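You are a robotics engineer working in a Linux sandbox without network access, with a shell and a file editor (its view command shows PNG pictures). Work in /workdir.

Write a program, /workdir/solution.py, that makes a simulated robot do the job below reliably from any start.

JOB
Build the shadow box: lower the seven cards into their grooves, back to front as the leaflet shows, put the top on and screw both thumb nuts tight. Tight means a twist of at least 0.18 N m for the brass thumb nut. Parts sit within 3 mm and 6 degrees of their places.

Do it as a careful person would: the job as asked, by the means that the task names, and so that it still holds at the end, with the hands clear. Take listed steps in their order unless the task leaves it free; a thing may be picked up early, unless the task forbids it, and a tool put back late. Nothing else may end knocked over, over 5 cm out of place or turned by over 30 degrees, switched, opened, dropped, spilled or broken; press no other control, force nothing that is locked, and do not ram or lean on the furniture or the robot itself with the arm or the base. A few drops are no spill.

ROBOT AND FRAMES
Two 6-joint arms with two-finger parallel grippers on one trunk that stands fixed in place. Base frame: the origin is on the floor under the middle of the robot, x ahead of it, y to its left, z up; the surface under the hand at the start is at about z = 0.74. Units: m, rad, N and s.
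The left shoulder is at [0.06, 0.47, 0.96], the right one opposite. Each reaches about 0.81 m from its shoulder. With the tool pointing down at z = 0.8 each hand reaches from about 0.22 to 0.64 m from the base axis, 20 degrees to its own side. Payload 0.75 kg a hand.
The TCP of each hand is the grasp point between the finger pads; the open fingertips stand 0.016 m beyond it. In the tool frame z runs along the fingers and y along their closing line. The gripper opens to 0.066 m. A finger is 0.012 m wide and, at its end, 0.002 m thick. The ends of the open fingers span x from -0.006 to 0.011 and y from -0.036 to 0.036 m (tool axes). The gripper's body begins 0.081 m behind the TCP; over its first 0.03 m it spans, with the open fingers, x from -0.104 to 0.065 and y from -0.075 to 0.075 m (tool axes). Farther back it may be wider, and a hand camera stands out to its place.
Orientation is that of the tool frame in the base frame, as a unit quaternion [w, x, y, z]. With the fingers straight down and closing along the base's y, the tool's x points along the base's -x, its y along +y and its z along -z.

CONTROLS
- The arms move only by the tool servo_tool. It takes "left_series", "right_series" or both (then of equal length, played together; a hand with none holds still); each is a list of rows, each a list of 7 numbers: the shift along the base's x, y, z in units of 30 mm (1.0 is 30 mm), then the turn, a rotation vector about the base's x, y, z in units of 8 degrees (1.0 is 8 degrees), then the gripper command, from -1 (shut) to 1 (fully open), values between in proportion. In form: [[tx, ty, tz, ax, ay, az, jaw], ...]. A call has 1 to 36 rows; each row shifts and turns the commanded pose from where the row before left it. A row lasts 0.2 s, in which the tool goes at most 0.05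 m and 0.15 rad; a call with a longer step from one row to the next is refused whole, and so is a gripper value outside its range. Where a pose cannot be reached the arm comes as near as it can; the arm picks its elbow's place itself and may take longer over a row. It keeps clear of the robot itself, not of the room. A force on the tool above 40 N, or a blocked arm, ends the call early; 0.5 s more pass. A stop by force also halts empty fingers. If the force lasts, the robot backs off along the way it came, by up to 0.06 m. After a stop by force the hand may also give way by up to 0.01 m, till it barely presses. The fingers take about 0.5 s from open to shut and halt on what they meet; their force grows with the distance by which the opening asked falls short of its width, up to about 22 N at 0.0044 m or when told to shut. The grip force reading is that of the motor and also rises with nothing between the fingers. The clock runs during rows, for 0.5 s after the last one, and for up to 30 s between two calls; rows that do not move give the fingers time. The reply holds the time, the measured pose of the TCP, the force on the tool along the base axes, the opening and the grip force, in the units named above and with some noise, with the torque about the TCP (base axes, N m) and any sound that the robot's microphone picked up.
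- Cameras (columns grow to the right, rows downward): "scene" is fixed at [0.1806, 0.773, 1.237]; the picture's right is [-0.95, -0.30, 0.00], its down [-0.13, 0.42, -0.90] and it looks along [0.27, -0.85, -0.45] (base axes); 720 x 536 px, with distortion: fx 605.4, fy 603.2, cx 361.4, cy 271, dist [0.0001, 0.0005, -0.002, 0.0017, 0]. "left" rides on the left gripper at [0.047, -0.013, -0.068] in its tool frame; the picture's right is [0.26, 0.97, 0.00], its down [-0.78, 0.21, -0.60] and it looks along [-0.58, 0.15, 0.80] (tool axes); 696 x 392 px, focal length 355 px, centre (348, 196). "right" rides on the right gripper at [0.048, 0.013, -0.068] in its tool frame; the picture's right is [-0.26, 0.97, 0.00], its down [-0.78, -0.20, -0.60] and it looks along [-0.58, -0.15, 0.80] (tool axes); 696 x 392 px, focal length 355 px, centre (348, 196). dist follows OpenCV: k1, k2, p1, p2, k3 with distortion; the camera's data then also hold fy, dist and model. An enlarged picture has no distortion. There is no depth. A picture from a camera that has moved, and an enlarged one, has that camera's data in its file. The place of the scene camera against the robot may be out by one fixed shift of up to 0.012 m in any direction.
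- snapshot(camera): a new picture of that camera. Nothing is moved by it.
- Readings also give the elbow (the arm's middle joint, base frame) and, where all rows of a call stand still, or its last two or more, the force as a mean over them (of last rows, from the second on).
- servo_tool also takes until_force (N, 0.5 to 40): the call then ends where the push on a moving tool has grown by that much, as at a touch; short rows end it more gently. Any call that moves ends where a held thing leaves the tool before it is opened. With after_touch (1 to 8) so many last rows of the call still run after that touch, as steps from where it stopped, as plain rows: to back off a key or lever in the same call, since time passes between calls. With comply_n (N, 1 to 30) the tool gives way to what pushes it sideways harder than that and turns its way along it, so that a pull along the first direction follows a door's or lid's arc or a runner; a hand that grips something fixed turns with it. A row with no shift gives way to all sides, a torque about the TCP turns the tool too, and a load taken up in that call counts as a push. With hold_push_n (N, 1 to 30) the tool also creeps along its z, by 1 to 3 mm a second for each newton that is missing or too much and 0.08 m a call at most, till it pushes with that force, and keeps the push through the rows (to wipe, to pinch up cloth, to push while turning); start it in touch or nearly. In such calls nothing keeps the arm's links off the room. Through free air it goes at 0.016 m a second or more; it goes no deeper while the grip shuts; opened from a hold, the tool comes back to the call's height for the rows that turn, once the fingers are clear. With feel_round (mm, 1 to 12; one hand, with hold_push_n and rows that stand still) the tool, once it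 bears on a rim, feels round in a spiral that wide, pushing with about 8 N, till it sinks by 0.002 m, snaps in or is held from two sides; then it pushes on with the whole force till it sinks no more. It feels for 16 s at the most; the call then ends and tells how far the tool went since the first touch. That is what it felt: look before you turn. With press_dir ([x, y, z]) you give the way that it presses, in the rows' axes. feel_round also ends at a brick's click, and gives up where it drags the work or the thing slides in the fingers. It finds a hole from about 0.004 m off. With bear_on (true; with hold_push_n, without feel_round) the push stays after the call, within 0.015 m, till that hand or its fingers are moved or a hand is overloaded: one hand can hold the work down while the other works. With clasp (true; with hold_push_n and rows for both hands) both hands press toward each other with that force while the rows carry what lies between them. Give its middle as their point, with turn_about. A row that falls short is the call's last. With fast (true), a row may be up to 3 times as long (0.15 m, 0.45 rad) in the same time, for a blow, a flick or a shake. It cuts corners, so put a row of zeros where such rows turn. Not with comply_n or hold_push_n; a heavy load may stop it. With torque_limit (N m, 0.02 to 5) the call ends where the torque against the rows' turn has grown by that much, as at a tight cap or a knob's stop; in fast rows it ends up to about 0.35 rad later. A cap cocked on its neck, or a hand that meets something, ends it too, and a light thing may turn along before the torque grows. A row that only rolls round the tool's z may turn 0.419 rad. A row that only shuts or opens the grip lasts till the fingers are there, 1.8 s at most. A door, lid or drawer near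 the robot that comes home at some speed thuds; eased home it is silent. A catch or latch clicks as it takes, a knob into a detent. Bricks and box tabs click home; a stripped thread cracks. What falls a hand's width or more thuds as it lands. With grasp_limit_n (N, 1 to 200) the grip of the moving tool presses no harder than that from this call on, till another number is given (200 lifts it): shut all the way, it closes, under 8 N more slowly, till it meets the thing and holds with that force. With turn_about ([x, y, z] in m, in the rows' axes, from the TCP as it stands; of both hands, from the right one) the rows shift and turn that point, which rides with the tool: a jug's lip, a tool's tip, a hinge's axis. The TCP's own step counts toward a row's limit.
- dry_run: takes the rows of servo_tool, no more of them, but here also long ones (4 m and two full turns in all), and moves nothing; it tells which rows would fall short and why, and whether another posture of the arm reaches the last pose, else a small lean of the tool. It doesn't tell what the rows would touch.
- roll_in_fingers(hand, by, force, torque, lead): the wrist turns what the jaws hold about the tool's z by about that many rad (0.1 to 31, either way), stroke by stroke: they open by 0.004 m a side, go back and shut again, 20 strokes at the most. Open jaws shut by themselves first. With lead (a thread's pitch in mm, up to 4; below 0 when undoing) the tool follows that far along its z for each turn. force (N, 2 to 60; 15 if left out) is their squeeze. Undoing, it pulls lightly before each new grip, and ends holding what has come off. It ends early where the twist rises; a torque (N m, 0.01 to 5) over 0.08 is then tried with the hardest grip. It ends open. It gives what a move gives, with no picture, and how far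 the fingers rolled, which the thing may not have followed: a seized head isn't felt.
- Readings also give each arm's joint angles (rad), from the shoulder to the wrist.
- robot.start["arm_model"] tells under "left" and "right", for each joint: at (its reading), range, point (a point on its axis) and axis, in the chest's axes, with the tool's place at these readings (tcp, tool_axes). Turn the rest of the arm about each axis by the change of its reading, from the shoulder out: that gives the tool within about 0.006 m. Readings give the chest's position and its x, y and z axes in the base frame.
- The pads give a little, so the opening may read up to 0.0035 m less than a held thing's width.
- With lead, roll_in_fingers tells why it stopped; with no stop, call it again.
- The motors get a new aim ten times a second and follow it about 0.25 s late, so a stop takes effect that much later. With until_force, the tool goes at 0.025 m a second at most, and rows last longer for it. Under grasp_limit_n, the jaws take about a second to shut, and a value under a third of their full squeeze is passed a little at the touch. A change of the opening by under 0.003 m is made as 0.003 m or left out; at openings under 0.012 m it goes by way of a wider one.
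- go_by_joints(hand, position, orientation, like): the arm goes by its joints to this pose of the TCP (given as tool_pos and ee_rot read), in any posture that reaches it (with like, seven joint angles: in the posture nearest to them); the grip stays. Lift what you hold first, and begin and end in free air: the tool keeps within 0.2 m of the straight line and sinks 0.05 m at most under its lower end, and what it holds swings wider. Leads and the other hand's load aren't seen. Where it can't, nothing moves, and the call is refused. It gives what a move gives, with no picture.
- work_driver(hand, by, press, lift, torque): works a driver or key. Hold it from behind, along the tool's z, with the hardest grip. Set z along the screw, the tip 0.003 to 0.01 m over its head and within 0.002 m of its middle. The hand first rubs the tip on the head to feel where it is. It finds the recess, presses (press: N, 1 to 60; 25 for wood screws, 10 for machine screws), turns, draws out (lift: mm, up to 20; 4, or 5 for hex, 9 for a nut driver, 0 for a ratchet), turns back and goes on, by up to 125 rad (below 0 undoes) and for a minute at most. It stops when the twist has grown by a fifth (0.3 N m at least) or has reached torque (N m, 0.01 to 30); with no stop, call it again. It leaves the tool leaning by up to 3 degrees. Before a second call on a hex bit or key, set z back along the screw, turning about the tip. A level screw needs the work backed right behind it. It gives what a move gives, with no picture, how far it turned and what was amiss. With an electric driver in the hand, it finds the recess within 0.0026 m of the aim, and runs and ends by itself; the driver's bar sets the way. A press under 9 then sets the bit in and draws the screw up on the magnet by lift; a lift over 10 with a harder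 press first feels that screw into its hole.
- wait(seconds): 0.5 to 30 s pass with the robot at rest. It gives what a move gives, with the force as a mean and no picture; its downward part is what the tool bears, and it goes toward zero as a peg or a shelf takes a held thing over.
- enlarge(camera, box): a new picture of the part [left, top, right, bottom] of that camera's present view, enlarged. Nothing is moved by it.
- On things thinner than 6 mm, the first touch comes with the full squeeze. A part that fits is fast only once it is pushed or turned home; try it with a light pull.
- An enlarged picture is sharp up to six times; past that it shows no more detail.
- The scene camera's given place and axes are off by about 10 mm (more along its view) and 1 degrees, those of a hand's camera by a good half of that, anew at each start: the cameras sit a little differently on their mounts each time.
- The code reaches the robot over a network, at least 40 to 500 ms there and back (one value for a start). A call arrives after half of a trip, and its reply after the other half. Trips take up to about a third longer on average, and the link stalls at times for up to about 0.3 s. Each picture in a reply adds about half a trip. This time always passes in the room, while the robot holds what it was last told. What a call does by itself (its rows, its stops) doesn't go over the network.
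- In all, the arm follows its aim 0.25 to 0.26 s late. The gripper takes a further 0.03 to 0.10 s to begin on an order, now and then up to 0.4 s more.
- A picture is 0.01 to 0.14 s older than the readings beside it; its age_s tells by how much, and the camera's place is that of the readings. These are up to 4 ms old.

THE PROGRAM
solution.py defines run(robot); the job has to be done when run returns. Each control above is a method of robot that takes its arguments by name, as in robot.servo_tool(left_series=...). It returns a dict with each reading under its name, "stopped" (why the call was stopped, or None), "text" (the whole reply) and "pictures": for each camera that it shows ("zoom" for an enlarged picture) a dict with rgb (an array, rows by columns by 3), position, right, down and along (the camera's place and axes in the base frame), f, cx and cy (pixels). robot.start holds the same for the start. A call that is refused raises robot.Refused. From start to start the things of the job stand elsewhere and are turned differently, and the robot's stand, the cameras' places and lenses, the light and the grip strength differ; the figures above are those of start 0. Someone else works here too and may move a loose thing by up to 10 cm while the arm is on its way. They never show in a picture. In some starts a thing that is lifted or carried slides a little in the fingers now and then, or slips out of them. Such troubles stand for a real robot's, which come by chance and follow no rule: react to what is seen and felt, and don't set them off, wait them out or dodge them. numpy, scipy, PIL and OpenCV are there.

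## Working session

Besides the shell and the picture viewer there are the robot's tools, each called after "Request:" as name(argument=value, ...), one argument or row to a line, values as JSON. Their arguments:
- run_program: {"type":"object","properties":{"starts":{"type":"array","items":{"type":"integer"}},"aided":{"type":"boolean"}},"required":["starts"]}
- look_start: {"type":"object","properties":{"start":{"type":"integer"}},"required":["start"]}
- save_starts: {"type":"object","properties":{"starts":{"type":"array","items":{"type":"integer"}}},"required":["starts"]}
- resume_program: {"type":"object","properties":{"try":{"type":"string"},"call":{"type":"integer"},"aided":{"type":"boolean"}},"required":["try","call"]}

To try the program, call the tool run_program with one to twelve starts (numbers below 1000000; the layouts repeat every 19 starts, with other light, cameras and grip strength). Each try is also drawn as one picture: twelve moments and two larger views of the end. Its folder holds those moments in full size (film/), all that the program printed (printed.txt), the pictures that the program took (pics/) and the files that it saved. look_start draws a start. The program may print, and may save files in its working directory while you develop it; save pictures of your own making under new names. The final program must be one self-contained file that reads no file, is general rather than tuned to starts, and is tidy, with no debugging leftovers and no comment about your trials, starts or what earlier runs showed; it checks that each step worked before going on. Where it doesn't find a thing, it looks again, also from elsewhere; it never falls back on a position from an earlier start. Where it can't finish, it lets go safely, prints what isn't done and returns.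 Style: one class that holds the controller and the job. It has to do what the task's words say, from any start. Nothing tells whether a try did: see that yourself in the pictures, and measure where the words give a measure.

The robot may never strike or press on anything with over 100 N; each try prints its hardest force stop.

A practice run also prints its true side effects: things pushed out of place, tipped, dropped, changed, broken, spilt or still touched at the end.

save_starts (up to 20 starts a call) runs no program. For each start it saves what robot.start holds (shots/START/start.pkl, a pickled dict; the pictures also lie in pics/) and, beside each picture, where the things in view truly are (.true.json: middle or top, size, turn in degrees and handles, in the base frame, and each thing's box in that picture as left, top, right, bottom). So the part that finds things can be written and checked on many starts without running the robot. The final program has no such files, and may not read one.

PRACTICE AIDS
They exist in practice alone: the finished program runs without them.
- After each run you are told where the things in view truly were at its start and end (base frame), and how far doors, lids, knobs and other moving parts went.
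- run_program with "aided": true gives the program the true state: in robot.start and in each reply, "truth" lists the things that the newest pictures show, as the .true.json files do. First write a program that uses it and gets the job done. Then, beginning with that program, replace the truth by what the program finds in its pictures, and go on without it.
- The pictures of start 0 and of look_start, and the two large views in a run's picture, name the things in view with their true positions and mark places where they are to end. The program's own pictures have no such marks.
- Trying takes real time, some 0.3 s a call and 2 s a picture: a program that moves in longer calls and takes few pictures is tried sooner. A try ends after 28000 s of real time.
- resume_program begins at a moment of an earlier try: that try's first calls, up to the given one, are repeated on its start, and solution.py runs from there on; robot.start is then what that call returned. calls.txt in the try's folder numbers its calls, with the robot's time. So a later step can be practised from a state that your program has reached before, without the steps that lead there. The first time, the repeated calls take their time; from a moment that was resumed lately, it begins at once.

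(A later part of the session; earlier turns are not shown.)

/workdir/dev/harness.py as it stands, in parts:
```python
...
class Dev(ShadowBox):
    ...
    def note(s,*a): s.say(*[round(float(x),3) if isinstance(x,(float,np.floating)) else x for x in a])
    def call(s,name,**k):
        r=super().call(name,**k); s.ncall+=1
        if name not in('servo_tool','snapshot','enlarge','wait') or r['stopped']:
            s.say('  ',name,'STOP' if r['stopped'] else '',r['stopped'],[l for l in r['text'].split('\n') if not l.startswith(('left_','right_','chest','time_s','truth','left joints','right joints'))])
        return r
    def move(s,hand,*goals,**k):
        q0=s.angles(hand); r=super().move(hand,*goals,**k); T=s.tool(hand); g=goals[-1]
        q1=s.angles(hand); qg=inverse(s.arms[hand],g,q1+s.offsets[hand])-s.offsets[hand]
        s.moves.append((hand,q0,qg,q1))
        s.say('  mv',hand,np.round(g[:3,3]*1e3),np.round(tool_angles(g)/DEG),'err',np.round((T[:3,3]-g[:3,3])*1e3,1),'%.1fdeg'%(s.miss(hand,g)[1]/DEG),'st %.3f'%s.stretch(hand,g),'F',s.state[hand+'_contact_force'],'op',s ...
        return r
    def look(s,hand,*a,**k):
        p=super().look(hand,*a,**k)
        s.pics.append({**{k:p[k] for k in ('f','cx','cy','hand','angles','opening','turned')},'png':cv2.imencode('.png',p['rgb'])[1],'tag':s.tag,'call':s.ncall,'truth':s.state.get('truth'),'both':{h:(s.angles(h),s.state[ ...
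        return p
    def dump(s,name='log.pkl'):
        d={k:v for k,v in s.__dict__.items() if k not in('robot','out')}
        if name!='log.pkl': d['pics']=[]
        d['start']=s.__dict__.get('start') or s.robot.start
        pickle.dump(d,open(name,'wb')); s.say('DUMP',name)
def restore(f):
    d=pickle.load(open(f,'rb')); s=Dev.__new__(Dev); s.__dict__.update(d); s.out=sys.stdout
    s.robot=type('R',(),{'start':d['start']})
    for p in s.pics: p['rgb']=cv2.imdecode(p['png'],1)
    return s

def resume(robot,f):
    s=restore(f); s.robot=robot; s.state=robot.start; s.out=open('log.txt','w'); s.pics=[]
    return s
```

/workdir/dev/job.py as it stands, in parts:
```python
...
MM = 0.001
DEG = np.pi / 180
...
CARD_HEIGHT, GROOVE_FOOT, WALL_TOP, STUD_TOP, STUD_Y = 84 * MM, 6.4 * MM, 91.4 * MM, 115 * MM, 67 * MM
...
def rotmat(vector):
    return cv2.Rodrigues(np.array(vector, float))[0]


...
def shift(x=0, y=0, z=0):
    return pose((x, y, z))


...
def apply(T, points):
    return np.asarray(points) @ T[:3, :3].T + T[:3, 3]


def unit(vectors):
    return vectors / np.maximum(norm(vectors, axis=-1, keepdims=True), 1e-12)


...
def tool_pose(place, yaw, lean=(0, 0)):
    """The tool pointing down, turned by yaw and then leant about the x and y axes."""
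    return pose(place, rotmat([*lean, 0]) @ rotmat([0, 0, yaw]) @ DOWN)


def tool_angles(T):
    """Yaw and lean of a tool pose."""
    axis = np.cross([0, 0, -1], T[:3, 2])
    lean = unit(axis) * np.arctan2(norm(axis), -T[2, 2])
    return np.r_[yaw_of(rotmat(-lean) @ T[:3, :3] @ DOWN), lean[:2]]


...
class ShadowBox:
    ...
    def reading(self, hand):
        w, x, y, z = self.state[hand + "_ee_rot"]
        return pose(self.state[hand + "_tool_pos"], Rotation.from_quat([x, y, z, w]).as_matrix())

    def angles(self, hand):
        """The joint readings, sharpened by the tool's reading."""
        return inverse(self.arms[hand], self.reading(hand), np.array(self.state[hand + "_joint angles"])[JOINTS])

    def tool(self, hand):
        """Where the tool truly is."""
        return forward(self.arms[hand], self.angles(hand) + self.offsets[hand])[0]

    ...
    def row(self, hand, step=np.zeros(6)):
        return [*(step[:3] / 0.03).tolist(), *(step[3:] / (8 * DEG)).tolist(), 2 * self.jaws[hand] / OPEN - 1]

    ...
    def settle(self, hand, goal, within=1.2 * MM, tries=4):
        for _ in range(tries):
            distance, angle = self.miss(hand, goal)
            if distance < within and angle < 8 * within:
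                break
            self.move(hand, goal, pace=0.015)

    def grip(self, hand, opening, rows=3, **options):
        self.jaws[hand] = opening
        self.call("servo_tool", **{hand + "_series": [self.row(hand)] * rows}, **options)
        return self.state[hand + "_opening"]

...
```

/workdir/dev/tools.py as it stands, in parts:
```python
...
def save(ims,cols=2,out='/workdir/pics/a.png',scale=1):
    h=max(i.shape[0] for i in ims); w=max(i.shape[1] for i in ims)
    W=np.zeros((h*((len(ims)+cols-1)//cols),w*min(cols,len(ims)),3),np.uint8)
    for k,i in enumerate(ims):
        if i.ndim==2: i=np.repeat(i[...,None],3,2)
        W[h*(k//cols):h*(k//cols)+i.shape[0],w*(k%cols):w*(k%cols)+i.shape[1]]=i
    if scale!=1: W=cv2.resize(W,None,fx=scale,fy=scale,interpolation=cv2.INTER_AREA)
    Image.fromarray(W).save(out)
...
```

View /workdir/pics/a.png

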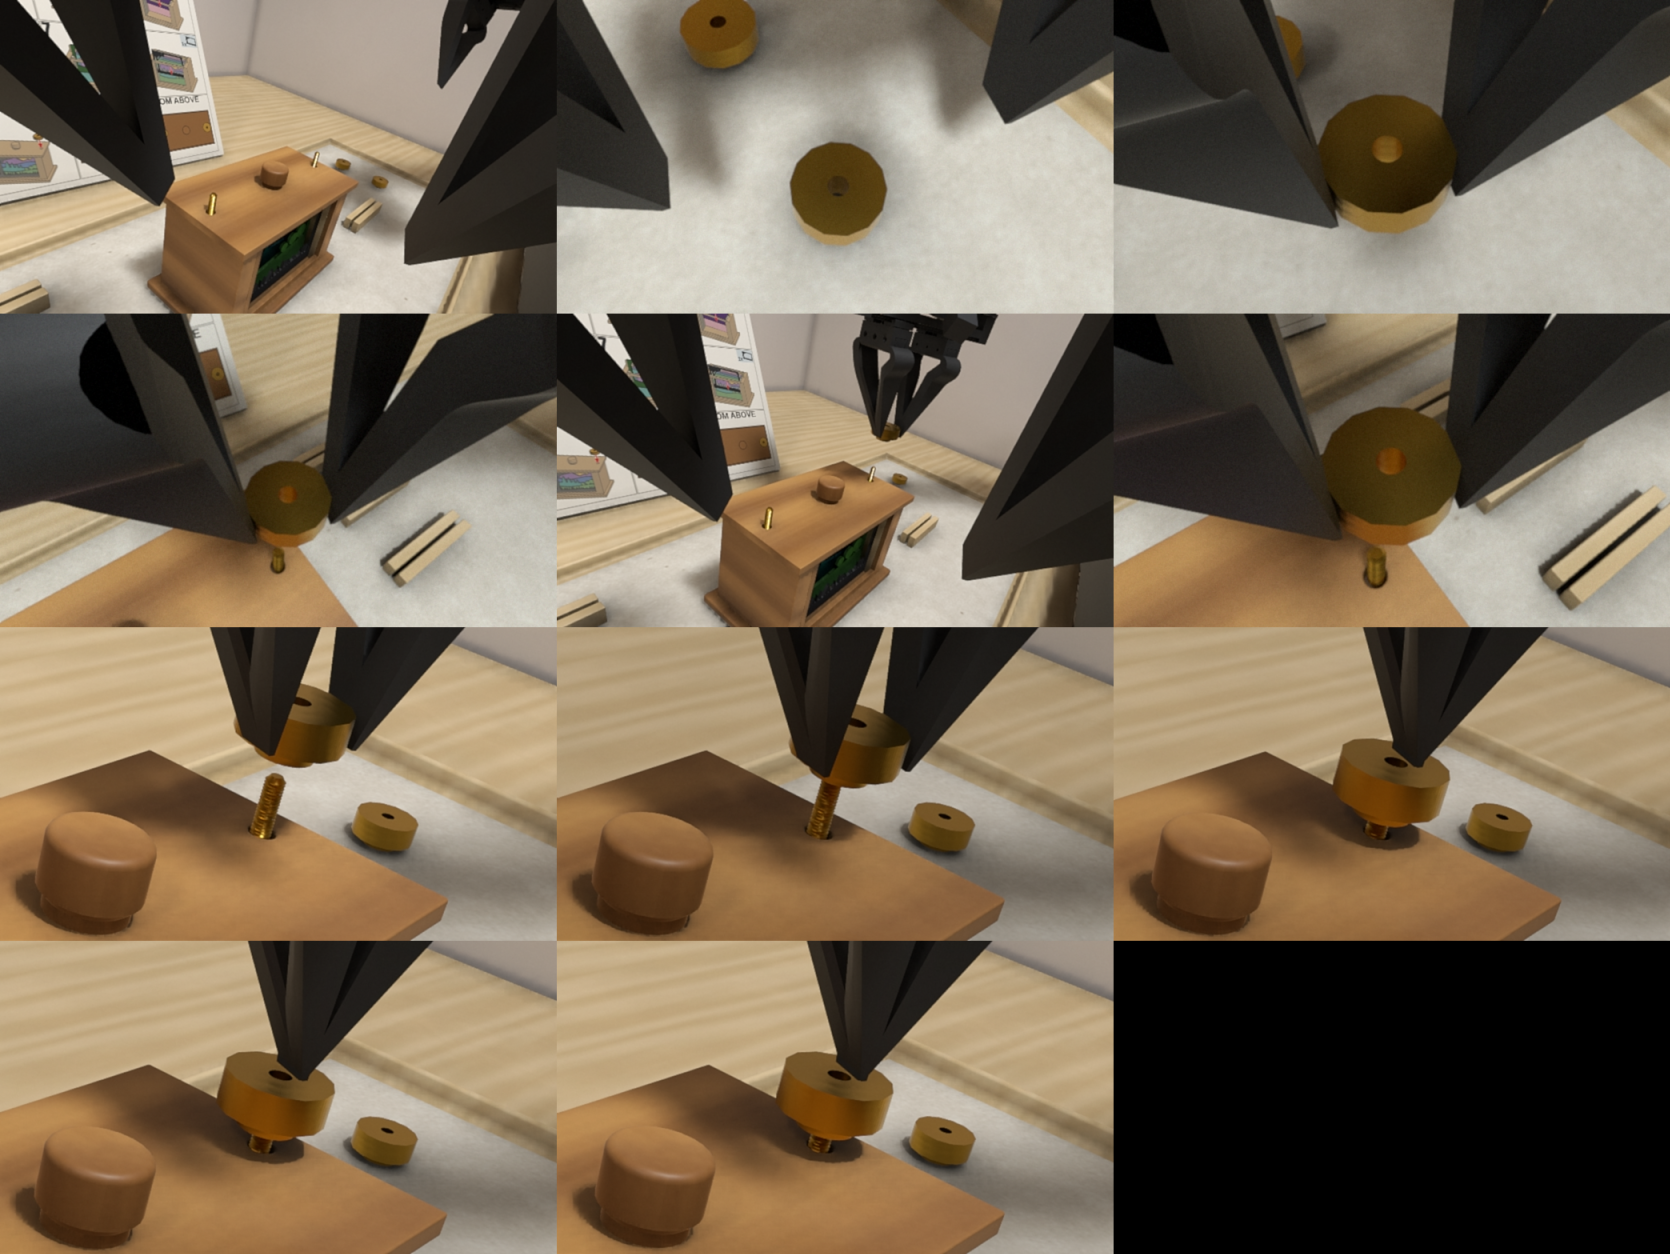

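```bash
cd /workdir
cat > solution.py <<'EOF'
import sys; sys.path.insert(0,'/workdir/dev')
from harness import *
def run(robot):
    s=resume(robot,'/workdir/runs/023_start25/s3.pkl')
    try:
        s.tag='nut'; hand='right'; held=s.held
        def at(h): return tool_pose(apply(s.frame,[0,-STUD_Y,h]),-20*DEG)@shift(*-held[:3,3])
        stud=apply(s.frame,[0,-STUD_Y,.112])
        s.move(hand,at(.104),pace=.004); s.settle(hand,at(.105))
        s.look('left',stud,5); s.note(apply(inv(s.frame),apply(s.tool(hand),held[:3,3]))/MM)
        for k in range(6):
            r=s.call('roll_in_fingers',hand=hand,by=20,force=15,lead=.8,torque=.25)
            s.note(apply(inv(s.frame),apply(s.tool(hand),held[:3,3]))/MM,tool_angles(s.tool(hand))/DEG,s.state[hand+'_opening'],s.state[hand+'_wrist_torque'],s.state[hand+'_contact_force'])
            s.look('left',stud,5); s.note([(t['centre'],t['yaw'],t['foot_top_z']) for t in s.state['truth'] if 'nut' in t['name'] or 'frame' in t['name']])
        print(r['text'])
    finally: s.dump()
EOF
```

```text
(no output)
```

Request:
resume_program(
  try="023_start25",
  call=216,
  aided=true,
)

```text
start 25: the program ran to its end; ended at 592 s after 16 calls; force stops 0; side effects: scene nut1 is still touched; picture: runs/024_start25/film.png
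truly, at the start (base frame, m): black tree card middle [0.36, -0.18, 0.787], turned -90.0 degrees; green meadow card middle [0.355, 0.195, 0.787], turned -90.0 degrees; teal pine wood card middle [0.48, -0.18, 0.787], turned -90.0 degrees; blue hill card middle [0.415, 0.195, 0.787], turned -90.0 degrees; purple mountain card middle [0.42, -0.18, 0.787], turned -90.0 degrees; pink cloud card middle [0.295, 0.195, 0.787], turned -90.0 degrees; yellow sun card middle [0.475, 0.195, 0.787], turned -90.0 degrees; oak top with a knob middle [0.431, 0.401, 0.767], turned 107.0 degrees; brass thumb nut middle [0.455, -0.3, 0.751], turned 90.0 degrees; brass thumb nut middle [0.385, -0.3, 0.751], turned 90.0 degrees; grooved oak frame middle [0.399, 0.01, 0.802], turned -90.0 degrees; shadow box project tray middle [0.38, 0.01, 0.75], turned -90.0 degrees
truly, at the end (base frame, m): black tree card middle [0.369, 0.016, 0.797], turned -91.0 degrees; green meadow card middle [0.379, 0.016, 0.797], turned -90.0 degrees; teal pine wood card middle [0.388, 0.016, 0.797], turned -90.0 degrees; oak top with a knob middle [0.396, 0.016, 0.851], turned 90.0 degrees; brass thumb nut middle [0.455, -0.3, 0.751], turned 90.0 degrees; brass thumb nut middle [0.396, -0.051, 0.855], turned -90.0 degrees; grooved oak frame middle [0.396, 0.016, 0.802], turned -90.0 degrees; shadow box project tray middle [0.38, 0.01, 0.75], turned -90.0 degrees; shadow box leaflet middle [0.708, 0.051, 0.873], turned -95.0 degrees
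time_s: 592.2
left_tool_pos: [0.2981, 0.1584, 0.9507]
left_ee_rot: [0.17, 0.476, 0.842, -0.189]
left_contact_force: [0.3, 0.3, 0.0]
left_mean force: [-0.2, -0.07, 0.23]
left_wrist_torque: [0.02, -0.01, 0.0]
left_opening: 0.0653
left_finger_force: 0.1
left_joint angles: [0.784, -0.066, 0.0, 2.117, 0.428, 0.693, -0.525]
left_elbow: [0.088, 0.4421, 1.2631]
right_tool_pos: [0.3929, -0.0566, 0.877]
right_ee_rot: [-0.019, 0.254, 0.967, 0.002]
right_contact_force: [-0.9, -0.3, 0.7]
right_mean force: [0.01, -0.11, 1.21]
right_wrist_torque: [0.14, -0.03, 0.02]
right_opening: 0.0
right_finger_force: 23.5
right_joint angles: [0.88, 0.714, 0.0, 1.094, 0.038, 1.344, 1.382]
right_elbow: [0.2141, -0.2841, 1.148]
chest position: [-0.0, -0.0, 0.9601]
chest axes: [[1.0, 0.0, 0.0], [0.0, 1.0, 0.0], [0.0, 0.0, 1.0]]
fingers rolled: 0.0
strokes: 0
stopped: the jaws are shut, and hold nothing
```

```bash
cd /workdir; cat runs/024_start25/log.txt | cut -c1-300; cat > t.py <<'EOF'
import sys; sys.path.insert(0,'dev')
from tools import *
s=restore('runs/024_start25/log.pkl')
save([p['rgb'][::-1,::-1] for p in s.pics[:3]],3,scale=.8)
EOF
python3 t.py
```

```text
217 353.3   mv right [388. -55. 872.] [-20.   0.   0.] err [-0.4  0.2  7.3] 0.7deg st 0.541 F [1.4, 1.6, 2.0] op 0.0231
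218 354.5   mv right [388. -55. 873.] [-20.   0.   0.] err [-1.3 -0.9 -2. ] 0.2deg st 0.541 F [-0.2, -2.4, -1.2] op 0.0231
219 355.7   mv right [388. -55. 873.] [-20.   0.   0.] err [0.4 0.1 0.3] 0.3deg st 0.541 F [-8.1, -10.8, -2.7] op 0.0231
220 355.7 [  0.38 -66.95 105.33]
221 414.9    roll_in_fingers  None ['fingers rolled: 6.178', 'strokes: 8']
221 414.9 [  2.   -66.95 108.37] [-96.7   -0.32  -0.18] 0.036 [0.12, 0.03, 0.02] [-7.7, -9.9, -1.4]
222 414.9 [([0.455, -0.3, 0.751], 90.0, [0.745, 0.758]), ([0.392, -0.055, 0.857], 104.0, [0.85, 0.863]), ([0.392, 0.012, 0.802], -91.0, [0.745, 0.86])]
223 464.1    roll_in_fingers STOP the arm has no room for the strokes ['fingers rolled: 3.421', 'strokes: 6', 'stopped: the arm has no room for the strokes']
223 464.1 [  0.39 -67.09 107.61] [-120.49   -0.12    0.46] 0.024 [0.07, -0.17, -0.06] [-2.6, -3.2, 0.1]
224 464.1 [([0.455, -0.3, 0.751], 90.0, [0.745, 0.758]), ([0.391, -0.055, 0.856], -108.0, [0.85, 0.863]), ([0.392, 0.012, 0.802], -92.0, [0.745, 0.86])]
225 488.0    roll_in_fingers STOP the arm has no room for the strokes ['fingers rolled: 0.052', 'strokes: 3', 'stopped: the arm has no room for the strokes']
225 488.0 [  0.05 -67.98 108.02] [-102.66   -0.34    0.46] 0.025 [-0.04, -0.09, 0.1] [-1.6, -0.8, -1.3]
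226 488.0 [([0.455, -0.3, 0.751], 90.0, [0.745, 0.758]), ([0.39, -0.056, 0.856], -104.0, [0.85, 0.863]), ([0.392, 0.01, 0.803], -92.0, [0.745, 0.86])]
227 549.6    roll_in_fingers  None ['fingers rolled: 4.625', 'strokes: 6']
227 549.6 [  0.81 -70.67 103.24] [-121.34    0.11    1.25] 0.059 [-0.04, -0.04, 0.04] [-1.0, 0.0, -0.6]
228 549.6 [([0.455, -0.3, 0.751], 90.0, [0.745, 0.758]), ([0.39, -0.057, 0.856], -6.0, [0.849, 0.862]), ([0.392, 0.01, 0.802], -92.0, [0.745, 0.86])]
229 589.9    roll_in_fingers STOP the grip shut on nothing ['fingers rolled: 1.606', 'strokes: 3', 'stopped: the grip shut on nothing']
229 589.9 [  1.93 -66.72 109.98] [-24.86   0.01   0.68] 0.0 [0.12, -0.01, 0.0] [-0.3, 0.2, 0.7]
230 589.9 [([0.455, -0.3, 0.751], 90.0, [0.745, 0.758]), ([0.396, -0.051, 0.855], -90.0, [0.849, 0.862]), ([0.396, 0.016, 0.802], -90.0, [0.745, 0.86])]
231 592.2    roll_in_fingers STOP the jaws are shut, and hold nothing ['fingers rolled: 0.0', 'strokes: 0', 'stopped: the jaws are shut, and hold nothing']
231 592.2 [  1.93 -66.86 109.98] [-24.87  -0.1    0.71] 0.0 [0.14, -0.03, 0.02] [-0.9, -0.3, 0.7]
232 592.2 [([0.455, -0.3, 0.751], 90.0, [0.745, 0.758]), ([0.396, -0.051, 0.855], -90.0, [0.849, 0.862]), ([0.396, 0.016, 0.802], -90.0, [0.745, 0.86])]
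232 592.2 DUMP log.pkl
```

View /workdir/pics/a.png

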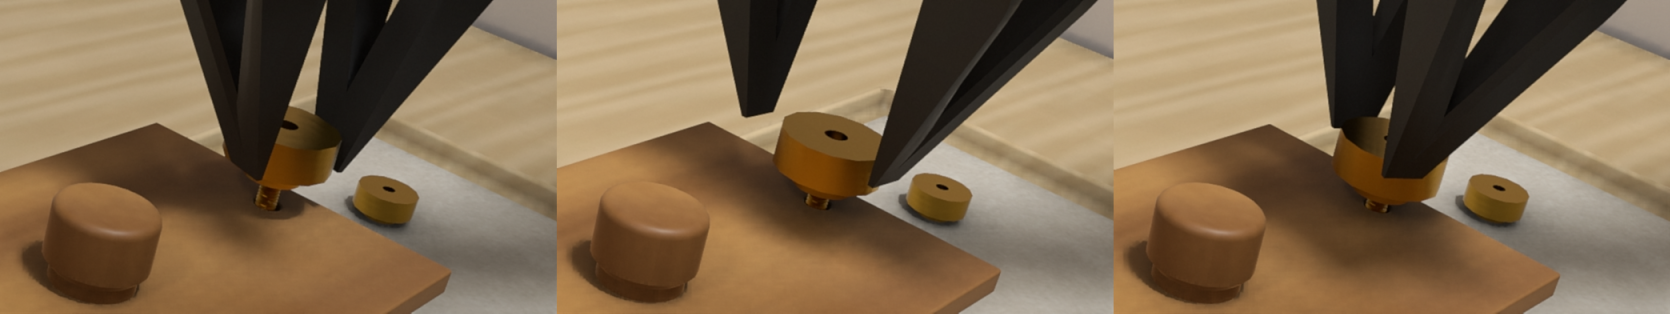

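```bash
cd /workdir && cat > solution.py <<'EOF'
import sys; sys.path.insert(0,'/workdir/dev')
from harness import *
def run(robot):
    s=resume(robot,'/workdir/runs/023_start25/s3.pkl')
    try:
        s.tag='nut'; hand='right'; held=s.held
        def at(h): return tool_pose(apply(s.frame,[0,-STUD_Y,h]),-20*DEG)@shift(*-held[:3,3])
        stud=apply(s.frame,[0,-STUD_Y,.112])
        s.move(hand,at(.104),pace=.004); s.settle(hand,at(.105))
        s.grip(hand,.036,1)
        def rep(t):
            T=s.tool(hand); s.note(t,apply(inv(s.frame),apply(T,[0,0,.016]))/MM,tool_angles(T)/DEG,s.angles(hand)*1e3,s.state[hand+'_opening'],s.state[hand+'_wrist_torque'],s.state[hand+'_finger_force'])
        def tr(): s.look('left',stud,5); s.note([(t['centre'],t['yaw'],t['foot_top_z']) for t in s.state['truth'] if 'nut' in t['name'] or 'frame' in t['name']])
        axis=s.reading(hand)[:3,2]
        def roll(by,step=.4,**k):
            n=int(abs(by)/step)+1
            return s.call('servo_tool',**{hand+'_series':[s.row(hand,np.r_[0,0,0,axis*by/n])]*n},**k)
        def learn(by):
            nonlocal axis
            z0=s.reading(hand)[:3,2]; roll(by); z1=s.reading(hand)[:3,2]
            R=rotmat(axis*by); off=np.linalg.lstsq(R-np.eye(3),z1-z0,rcond=1e-3)[0]
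            axis=unit(axis+R@off); s.note('off',off*1e3); rep('rolled')
        rep('start')
        learn(-190*DEG); learn(180*DEG); learn(-180*DEG)
        R0=s.reading(hand)
        g=tool_pose(apply(s.frame,[0,-STUD_Y,.107+.016]),tool_angles(s.tool(hand))[0]); s.settle(hand,g,.8*MM,6); rep('set')
        axis=s.reading(hand)[:3,:3]@R0[:3,:3].T@axis
        for k in range(5):
            s.grip(hand,0,1,grasp_limit_n=8); rep('shut')
            roll(265*DEG,torque_limit=.15); rep('turned')
            s.grip(hand,.036,1); rep('open')
            learn(-265*DEG); tr()
    finally: s.dump()
EOF
```

```text
(no output)
```

Request:
resume_program(
  try="023_start25",
  call=216,
  aided=true,
)

```text
start 25: the program ran to its end; ended at 423 s after 40 calls; force stops 0; side effects: none; picture: runs/025_start25/film.png
truly, at the start (base frame, m): black tree card middle [0.36, -0.18, 0.787], turned -90.0 degrees; green meadow card middle [0.355, 0.195, 0.787], turned -90.0 degrees; teal pine wood card middle [0.48, -0.18, 0.787], turned -90.0 degrees; blue hill card middle [0.415, 0.195, 0.787], turned -90.0 degrees; purple mountain card middle [0.42, -0.18, 0.787], turned -90.0 degrees; pink cloud card middle [0.295, 0.195, 0.787], turned -90.0 degrees; yellow sun card middle [0.475, 0.195, 0.787], turned -90.0 degrees; oak top with a knob middle [0.431, 0.401, 0.767], turned 107.0 degrees; brass thumb nut middle [0.455, -0.3, 0.751], turned 90.0 degrees; brass thumb nut middle [0.385, -0.3, 0.751], turned 90.0 degrees; grooved oak frame middle [0.399, 0.01, 0.802], turned -90.0 degrees; shadow box project tray middle [0.38, 0.01, 0.75], turned -90.0 degrees
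truly, at the end (base frame, m): black tree card middle [0.366, 0.014, 0.797], turned -91.0 degrees; green meadow card middle [0.375, 0.014, 0.797], turned -91.0 degrees; teal pine wood card middle [0.384, 0.013, 0.797], turned -91.0 degrees; blue hill card middle [0.393, 0.013, 0.797], turned -91.0 degrees; oak top with a knob middle [0.392, 0.013, 0.851], turned 89.0 degrees; brass thumb nut middle [0.455, -0.3, 0.751], turned 90.0 degrees; brass thumb nut middle [0.432, -0.109, 0.751], turned 52.0 degrees; grooved oak frame middle [0.392, 0.013, 0.802], turned -91.0 degrees; shadow box project tray middle [0.38, 0.01, 0.75], turned -90.0 degrees; shadow box leaflet middle [0.708, 0.051, 0.873], turned -95.0 degrees
```

```bash
cd /workdir && ls -la . src dev runs | head -120 && wc -l src/*.py && cat solution.py && cat runs/025_start25/log.txt | tail -80
```

```text
.:
total 52
drwxr-xr-x  8 agent agent 4096 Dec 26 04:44 .
drwxr-xr-x 22 root  root  4096 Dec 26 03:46 ..
drwxr-xr-x  3 agent agent 4096 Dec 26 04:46 dev
drwxr-xr-x  2 agent agent 4096 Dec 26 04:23 pics
drwxr-xr-x 40 agent agent 4096 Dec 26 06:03 runs
drwxr-xr-x 41 agent agent 4096 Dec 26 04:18 shots
-rw-r--r--  1 agent agent 1823 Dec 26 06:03 solution.py
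drwxr-xr-x  2 agent agent 4096 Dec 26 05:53 src
drwxr-xr-x  3 agent agent 4096 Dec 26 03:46 start0
-rw-r--r--  1 agent agent  154 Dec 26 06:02 t.py
-rw-r--r--  1 agent agent 1558 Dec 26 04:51 t2.py
-rw-r--r--  1 agent agent  721 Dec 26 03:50 tab.py

dev:
total 100
drwxr-xr-x 3 agent agent  4096 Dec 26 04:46 .
drwxr-xr-x 8 agent agent  4096 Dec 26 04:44 ..
drwxr-xr-x 2 agent agent  4096 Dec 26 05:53 __pycache__
-rw-r--r-- 1 agent agent  1774 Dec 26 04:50 ba.py
-rw-r--r-- 1 agent agent  3092 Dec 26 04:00 base.py
-rw-r--r-- 1 agent agent   206 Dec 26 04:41 build.py
-rw-r--r-- 1 agent agent  2379 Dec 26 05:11 harness.py
-rw-r--r-- 1 agent agent 45885 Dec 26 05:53 job.py
-rw-r--r-- 1 agent agent   575 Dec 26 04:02 mont.py
-rw-r--r-- 1 agent agent  2539 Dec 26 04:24 parts.py
-rw-r--r-- 1 agent agent  1403 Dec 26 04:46 tools.py
-rw-r--r-- 1 agent agent  8460 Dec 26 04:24 vis.py

runs:
total 160
drwxr-xr-x 40 agent agent 4096 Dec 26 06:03 .
drwxr-xr-x  8 agent agent 4096 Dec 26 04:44 ..
drwxr-xr-x  3 agent agent 4096 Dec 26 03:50 002_start1
drwxr-xr-x  4 agent agent 4096 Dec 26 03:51 003_start7
drwxr-xr-x  4 agent agent 4096 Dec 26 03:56 004_start18
drwxr-xr-x  4 agent agent 4096 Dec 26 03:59 005_start18
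drwxr-xr-x  4 agent agent 4096 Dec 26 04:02 006_start18
drwxr-xr-x  4 agent agent 4096 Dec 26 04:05 007_start7
drwxr-xr-x  4 agent agent 4096 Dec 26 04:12 008_start18
drwxr-xr-x  4 agent agent 4096 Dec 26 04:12 008_start6
drwxr-xr-x  4 agent agent 4096 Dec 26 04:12 008_start7
drwxr-xr-x  4 agent agent 4096 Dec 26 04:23 010_start18
drwxr-xr-x  4 agent agent 4096 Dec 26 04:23 010_start6
drwxr-xr-x  4 agent agent 4096 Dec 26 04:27 011_start7
drwxr-xr-x  4 agent agent 4096 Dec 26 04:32 012_start7
drwxr-xr-x  4 agent agent 4096 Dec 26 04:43 013_start1
drwxr-xr-x  4 agent agent 4096 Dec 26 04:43 013_start11
drwxr-xr-x  4 agent agent 4096 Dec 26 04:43 013_start14
drwxr-xr-x  4 agent agent 4096 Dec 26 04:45 014_start22
drwxr-xr-x  4 agent agent 4096 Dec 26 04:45 014_start25
drwxr-xr-x  4 agent agent 4096 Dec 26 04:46 014_start27
drwxr-xr-x  4 agent agent 4096 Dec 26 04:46 014_start28
drwxr-xr-x  4 agent agent 4096 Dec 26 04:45 014_start35
drwxr-xr-x  4 agent agent 4096 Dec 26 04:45 014_start36
drwxr-xr-x  4 agent agent 4096 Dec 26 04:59 015_start25
drwxr-xr-x  4 agent agent 4096 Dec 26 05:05 016_start25
drwxr-xr-x  4 agent agent 4096 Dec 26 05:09 017_start18
drwxr-xr-x  4 agent agent 4096 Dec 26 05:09 017_start25
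drwxr-xr-x  4 agent agent 4096 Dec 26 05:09 017_start6
drwxr-xr-x  4 agent agent 4096 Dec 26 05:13 018_start22
drwxr-xr-x  4 agent agent 4096 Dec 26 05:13 018_start25
drwxr-xr-x  4 agent agent 4096 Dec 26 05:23 019_start25
drwxr-xr-x  4 agent agent 4096 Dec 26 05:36 020_start25
drwxr-xr-x  4 agent agent 4096 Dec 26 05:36 020_start6
drwxr-xr-x  4 agent agent 4096 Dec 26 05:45 021_start25
drwxr-xr-x  4 agent agent 4096 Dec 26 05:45 021_start6
drwxr-xr-x  4 agent agent 4096 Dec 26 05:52 022_start25
drwxr-xr-x  4 agent agent 4096 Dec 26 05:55 023_start25
drwxr-xr-x  4 agent agent 4096 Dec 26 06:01 024_start25
drwxr-xr-x  4 agent agent 4096 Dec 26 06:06 025_start25

src:
total 72
drwxr-xr-x 2 agent agent 4096 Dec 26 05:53 .
drwxr-xr-x 8 agent agent 4096 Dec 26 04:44 ..
-rw-r--r-- 1 agent agent 4307 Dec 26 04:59 a_geometry.py
-rw-r--r-- 1 agent agent 3903 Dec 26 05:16 b_models.py
-rw-r--r-- 1 agent agent 8360 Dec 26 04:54 c_fit.py
-rw-r--r-- 1 agent agent 7745 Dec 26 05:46 e_robot.py
-rw-r--r-- 1 agent agent 8734 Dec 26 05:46 f_find.py
-rw-r--r-- 1 agent agent 6352 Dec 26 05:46 h_cards.py
-rw-r--r-- 1 agent agent 4864 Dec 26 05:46 i_top.py
-rw-r--r-- 1 agent agent 1610 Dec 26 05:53 j_nuts.py
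  129 src/a_geometry.py
   77 src/b_models.py
  160 src/c_fit.py
  158 src/e_robot.py
  149 src/f_find.py
  111 src/h_cards.py
   89 src/i_top.py
   30 src/j_nuts.py
  903 total
import sys; sys.path.insert(0,'/workdir/dev')
from harness import *
def run(robot):
    s=resume(robot,'/workdir/runs/023_start25/s3.pkl')
    try:
        s.tag='nut'; hand='right'; held=s.held
        def at(h): return tool_pose(apply(s.frame,[0,-STUD_Y,h]),-20*DEG)@shift(*-held[:3,3])
        stud=apply(s.frame,[0,-STUD_Y,.112])
        s.move(hand,at(.104),pace=.004); s.settle(hand,at(.105))
        s.grip(hand,.036,1)
        def rep(t):
            T=s.tool(hand); s.note(t,apply(inv(s.frame),apply(T,[0,0,.016]))/MM,tool_angles(T)/DEG,s.angles(hand)*1e3,s.state[hand+'_opening'],s.state[hand+'_wrist_torque'],s.state[hand+'_finger_force'])
        def tr(): s.look('left',stud,5); s.note([(t['centre'],t['yaw'],t['foot_top_z']) for t in s.state['truth'] if 'nut' in t['name'] or 'frame' in t['name']])
        axis=s.reading(hand)[:3,2]
        def roll(by,step=.4,**k):
            n=int(abs(by)/step)+1
            return s.call('servo_tool',**{hand+'_series':[s.row(hand,np.r_[0,0,0,axis*by/n])]*n},**k)
        def learn(by):
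            nonlocal axis
            z0=s.reading(hand)[:3,2]; roll(by); z1=s.reading(hand)[:3,2]
            R=rotmat(axis*by); off=np.linalg.lstsq(R-np.eye(3),z1-z0,rcond=1e-3)[0]
            axis=unit(axis+R@off); s.note('off',off*1e3); rep('rolled')
        rep('start')
        learn(-190*DEG); learn(180*DEG); learn(-180*DEG)
        R0=s.reading(hand)
        g=tool_pose(apply(s.frame,[0,-STUD_Y,.107+.016]),tool_angles(s.tool(hand))[0]); s.settle(hand,g,.8*MM,6); rep('set')
        axis=s.reading(hand)[:3,:3]@R0[:3,:3].T@axis
        for k in range(5):
            s.grip(hand,0,1,grasp_limit_n=8); rep('shut')
            roll(265*DEG,torque_limit=.15); rep('turned')
            s.grip(hand,.036,1); rep('open')
            learn(-265*DEG); tr()
    finally: s.dump()
217 353.3   mv right [388. -55. 872.] [-20.   0.   0.] err [-1.2 -0.4  8.1] 0.6deg st 0.541 F [-1.2, -0.8, 5.8] op 0.0231
218 354.5   mv right [388. -55. 873.] [-20.   0.   0.] err [-0.5 -0.4 -1.9] 0.4deg st 0.541 F [-11.0, -12.5, -3.4] op 0.0231
219 355.7   mv right [388. -55. 873.] [-20.   0.   0.] err [ 0.5  0.1 -2. ] 0.2deg st 0.541 F [2.8, 3.9, 0.6] op 0.0231
220 356.9   mv right [388. -55. 873.] [-20.   0.   0.] err [ 0.4 -0.4 -2.2] 0.1deg st 0.541 F [5.7, 7.0, 1.8] op 0.0231
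221 358.1   mv right [388. -55. 873.] [-20.   0.   0.] err [ 0.  -0.1 -0.4] 0.2deg st 0.541 F [2.4, 3.4, -1.2] op 0.0231
222 359.2 start [ -0.51 -67.61 109.37] [-20.1   -0.06   0.13] [ 884.91  709.34 1123.09   30.4  1315.   1307.64] 0.036 [-0.06, -0.04, 0.02] 0.0
223 361.6 off [17.24 19.9  -0.17]
223 361.6 rolled [ -0.19 -68.33 117.52] [169.06  -2.55   1.82] [  885.18   746.34  1028.49    25.03  1424.41 -1992.49] 0.036 [0.01, 0.04, -0.03] 0.0
224 363.8 off [-1.66 -3.54  0.1 ]
224 363.8 rolled [ -0.06 -67.92 111.6 ] [-9.62 -2.13  1.64] [ 884.58  746.93 1047.28   28.54 1398.13 1124.94] 0.036 [-0.15, 0.1, -0.01] 0.0
225 366.0 off [ 1.41  1.5  -0.06]
225 366.0 rolled [ -1.   -68.09 113.5 ] [168.86  -2.31   1.8 ] [  885.75   745.51  1043.55    27.36  1406.69 -1988.79] 0.036 [0.22, -0.11, -0.04] 0.1
226 367.2   mv right [389. -54. 871.] [169.   0.   0.] err [-0.1 -0.3 -5.7] 0.9deg st 0.541 F [9.0, 10.4, 0.9] op 0.036
227 368.5   mv right [389. -54. 871.] [169.   0.   0.] err [-1.1 -0.1 -2.3] 0.9deg st 0.541 F [-4.4, -4.6, -3.3] op 0.036
228 369.7   mv right [389. -54. 871.] [169.   0.   0.] err [1.5 1.9 1.8] 0.6deg st 0.541 F [6.7, 7.8, -0.4] op 0.036
229 370.9   mv right [389. -54. 871.] [169.   0.   0.] err [ 0.  -1.3 -0.8] 0.3deg st 0.541 F [3.9, 5.1, -1.5] op 0.036
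230 372.1   mv right [389. -54. 871.] [169.   0.   0.] err [-1.2 -1.1 -0.7] 0.2deg st 0.541 F [2.5, 4.2, -2.9] op 0.036
231 373.4   mv right [389. -54. 871.] [169.   0.   0.] err [-1.1 -1.   0.4] 0.3deg st 0.541 F [2.2, 2.6, -0.4] op 0.036
231 373.4 set [ -1.13 -68.16 107.38] [168.99  -0.18   0.19] [  885.51   709.89  1128.98    28.32  1310.26 -1991.47] 0.036 [-0.21, 0.14, 0.02] 0.0
232 375.0 shut [ -1.   -68.06 107.79] [168.88  -0.19   0.07] [  886.12   709.16  1128.89    26.56  1309.98 -1988.41] 0.025 [-0.11, 0.04, -0.01] 8.2
233 378.0 turned [  1.4  -63.85 117.67] [-95.35   0.53   0.9 ] [ 879.52  717.71 1079.37   47.41 1349.89 2611.92] 0.025 [-0.01, 0.11, -0.01] 8.4
234 379.0 open [  1.05 -63.65 117.46] [-96.     0.55   1.06] [ 879.31  718.86 1078.03   49.79 1351.44 2622.5 ] 0.036 [-0.19, 0.05, 0.04] 0.0
235 382.0 off [-5.8  18.78  0.61]
235 382.0 rolled [  0.6  -65.02 106.12] [168.05  -0.23  -0.39] [  890.05   720.5   1113.84    19.54  1309.28 -1968.19] 0.036 [-0.02, -0.08, -0.01] 0.0
236 382.0 [([0.455, -0.3, 0.751], 90.0, [0.745, 0.758]), ([0.432, -0.109, 0.751], 52.0, [0.745, 0.758]), ([0.391, 0.012, 0.802], -90.0, [0.745, 0.86])]
237 385.5 shut [  0.67 -65.52 106.51] [168.85  -0.23  -0.27] [  888.68   719.71  1113.93    21.28  1311.18 -1984.15] 0.004 [0.15, -0.21, -0.01] 9.0
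238 388.5 turned [ -0.48 -66.97 110.54] [-95.39  -0.74  -0.23] [ 890.57  714.57 1109.55   17.36 1327.83 2630.51] 0.004 [-0.03, -0.09, 0.01] 9.4
239 389.5 open [ -0.33 -66.87 112.33] [-95.97  -0.72  -0.07] [ 889.5   714.74 1103.08   19.78 1335.64 2638.95] 0.036 [0.21, -0.24, 0.01] 0.0
240 392.6 off [-3.17 -3.82 -0.16]
240 392.6 rolled [ -0.87 -67.88 105.1 ] [168.06  -0.31  -0.03] [  887.22   713.33  1130.54    23.83  1304.63 -1972.3 ] 0.036 [0.14, -0.2, 0.01] 0.1
241 392.6 [([0.455, -0.3, 0.751], 90.0, [0.745, 0.758]), ([0.432, -0.109, 0.751], 52.0, [0.745, 0.758]), ([0.391, 0.01, 0.802], -91.0, [0.745, 0.86])]
242 395.6 shut [ -0.07 -67.64 106.2 ] [168.52  -0.2   -0.04] [  885.92   713.45  1126.52    24.84  1306.94 -1982.01] 0.004 [-0.12, 0.02, -0.01] 9.4
243 398.6 turned [  0.57 -66.05 113.11] [-95.56  -0.33  -0.18] [ 887.99  713.11 1103.32   22.61 1330.49 2629.56] 0.004 [-0.09, 0.04, 0.02] 7.9
244 399.6 open [  0.77 -65.75 113.71] [-96.22  -0.33  -0.18] [ 888.03  713.85 1099.9    22.64 1333.05 2641.18] 0.036 [0.19, -0.23, 0.0] 0.1
245 402.6 off [-5.02 -4.51 -0.2 ]
245 402.6 rolled [  0.74 -65.3  109.38] [168.29   0.24  -0.22] [  886.46   712.52  1117.21    27.33  1309.25 -1977.99] 0.036 [0.16, -0.28, 0.0] 0.0
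246 402.6 [([0.455, -0.3, 0.751], 90.0, [0.745, 0.758]), ([0.432, -0.109, 0.751], 52.0, [0.745, 0.758]), ([0.392, 0.011, 0.802], -91.0, [0.745, 0.86])]
247 405.6 shut [  1.24 -65.77 109.58] [168.74   0.35  -0.22] [  884.74   710.77  1119.76    28.46  1306.9  -1987.97] 0.004 [-0.28, 0.1, 0.02] 8.0
248 408.7 turned [  0.35 -65.73 110.18] [-95.46   0.15  -0.21] [ 886.72  710.63 1117.9    27.66 1311.45 2625.38] 0.004 [0.05, -0.03, -0.01] 8.7
249 409.7 open [  0.35 -65.52 110.28] [-96.1    0.16  -0.21] [ 886.97  711.03 1116.84   27.63 1311.96 2636.92] 0.036 [-0.23, 0.14, 0.04] 0.1
250 412.7 off [-1.85 -1.52 -0.07]
250 412.7 rolled [  0.74 -65.77 109.38] [168.06   0.36  -0.23] [  885.48   709.6   1122.59    28.41  1305.07 -1975.38] 0.036 [-0.09, 0.14, 0.0] 0.1
251 412.7 [([0.455, -0.3, 0.751], 90.0, [0.745, 0.758]), ([0.432, -0.109, 0.751], 52.0, [0.745, 0.758]), ([0.392, 0.012, 0.802], -91.0, [0.745, 0.86])]
252 415.7 shut [  1.38 -66.33 109.5 ] [168.85   0.11  -0.31] [  885.42   711.46  1118.76    24.52  1309.56 -1988.22] 0.004 [-0.3, 0.09, 0.02] 9.8
253 418.7 turned [  0.71 -66.59 109.16] [-95.77   0.33  -0.05] [ 883.59  709.3  1123.86   31.76 1306.11 2626.69] 0.004 [-0.03, 0.07, -0.01] 9.5
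254 419.7 open [  0.61 -66.39 109.36] [-96.19   0.33  -0.06] [ 883.97  709.36 1123.06   31.76 1306.72 2634.27] 0.036 [-0.07, -0.02, -0.03] 0.0
255 422.7 off [-4.47  2.43  0.11]
255 422.7 rolled [  1.9  -65.12 111.49] [168.04   0.44  -0.47] [  885.49   709.    1116.42    25.94  1308.03 -1974.32] 0.036 [-0.25, 0.18, 0.0] 0.1
256 422.7 [([0.455, -0.3, 0.751], 90.0, [0.745, 0.758]), ([0.432, -0.109, 0.751], 52.0, [0.745, 0.758]), ([0.392, 0.013, 0.802], -91.0, [0.745, 0.86])]
256 422.7 DUMP log.pkl
```

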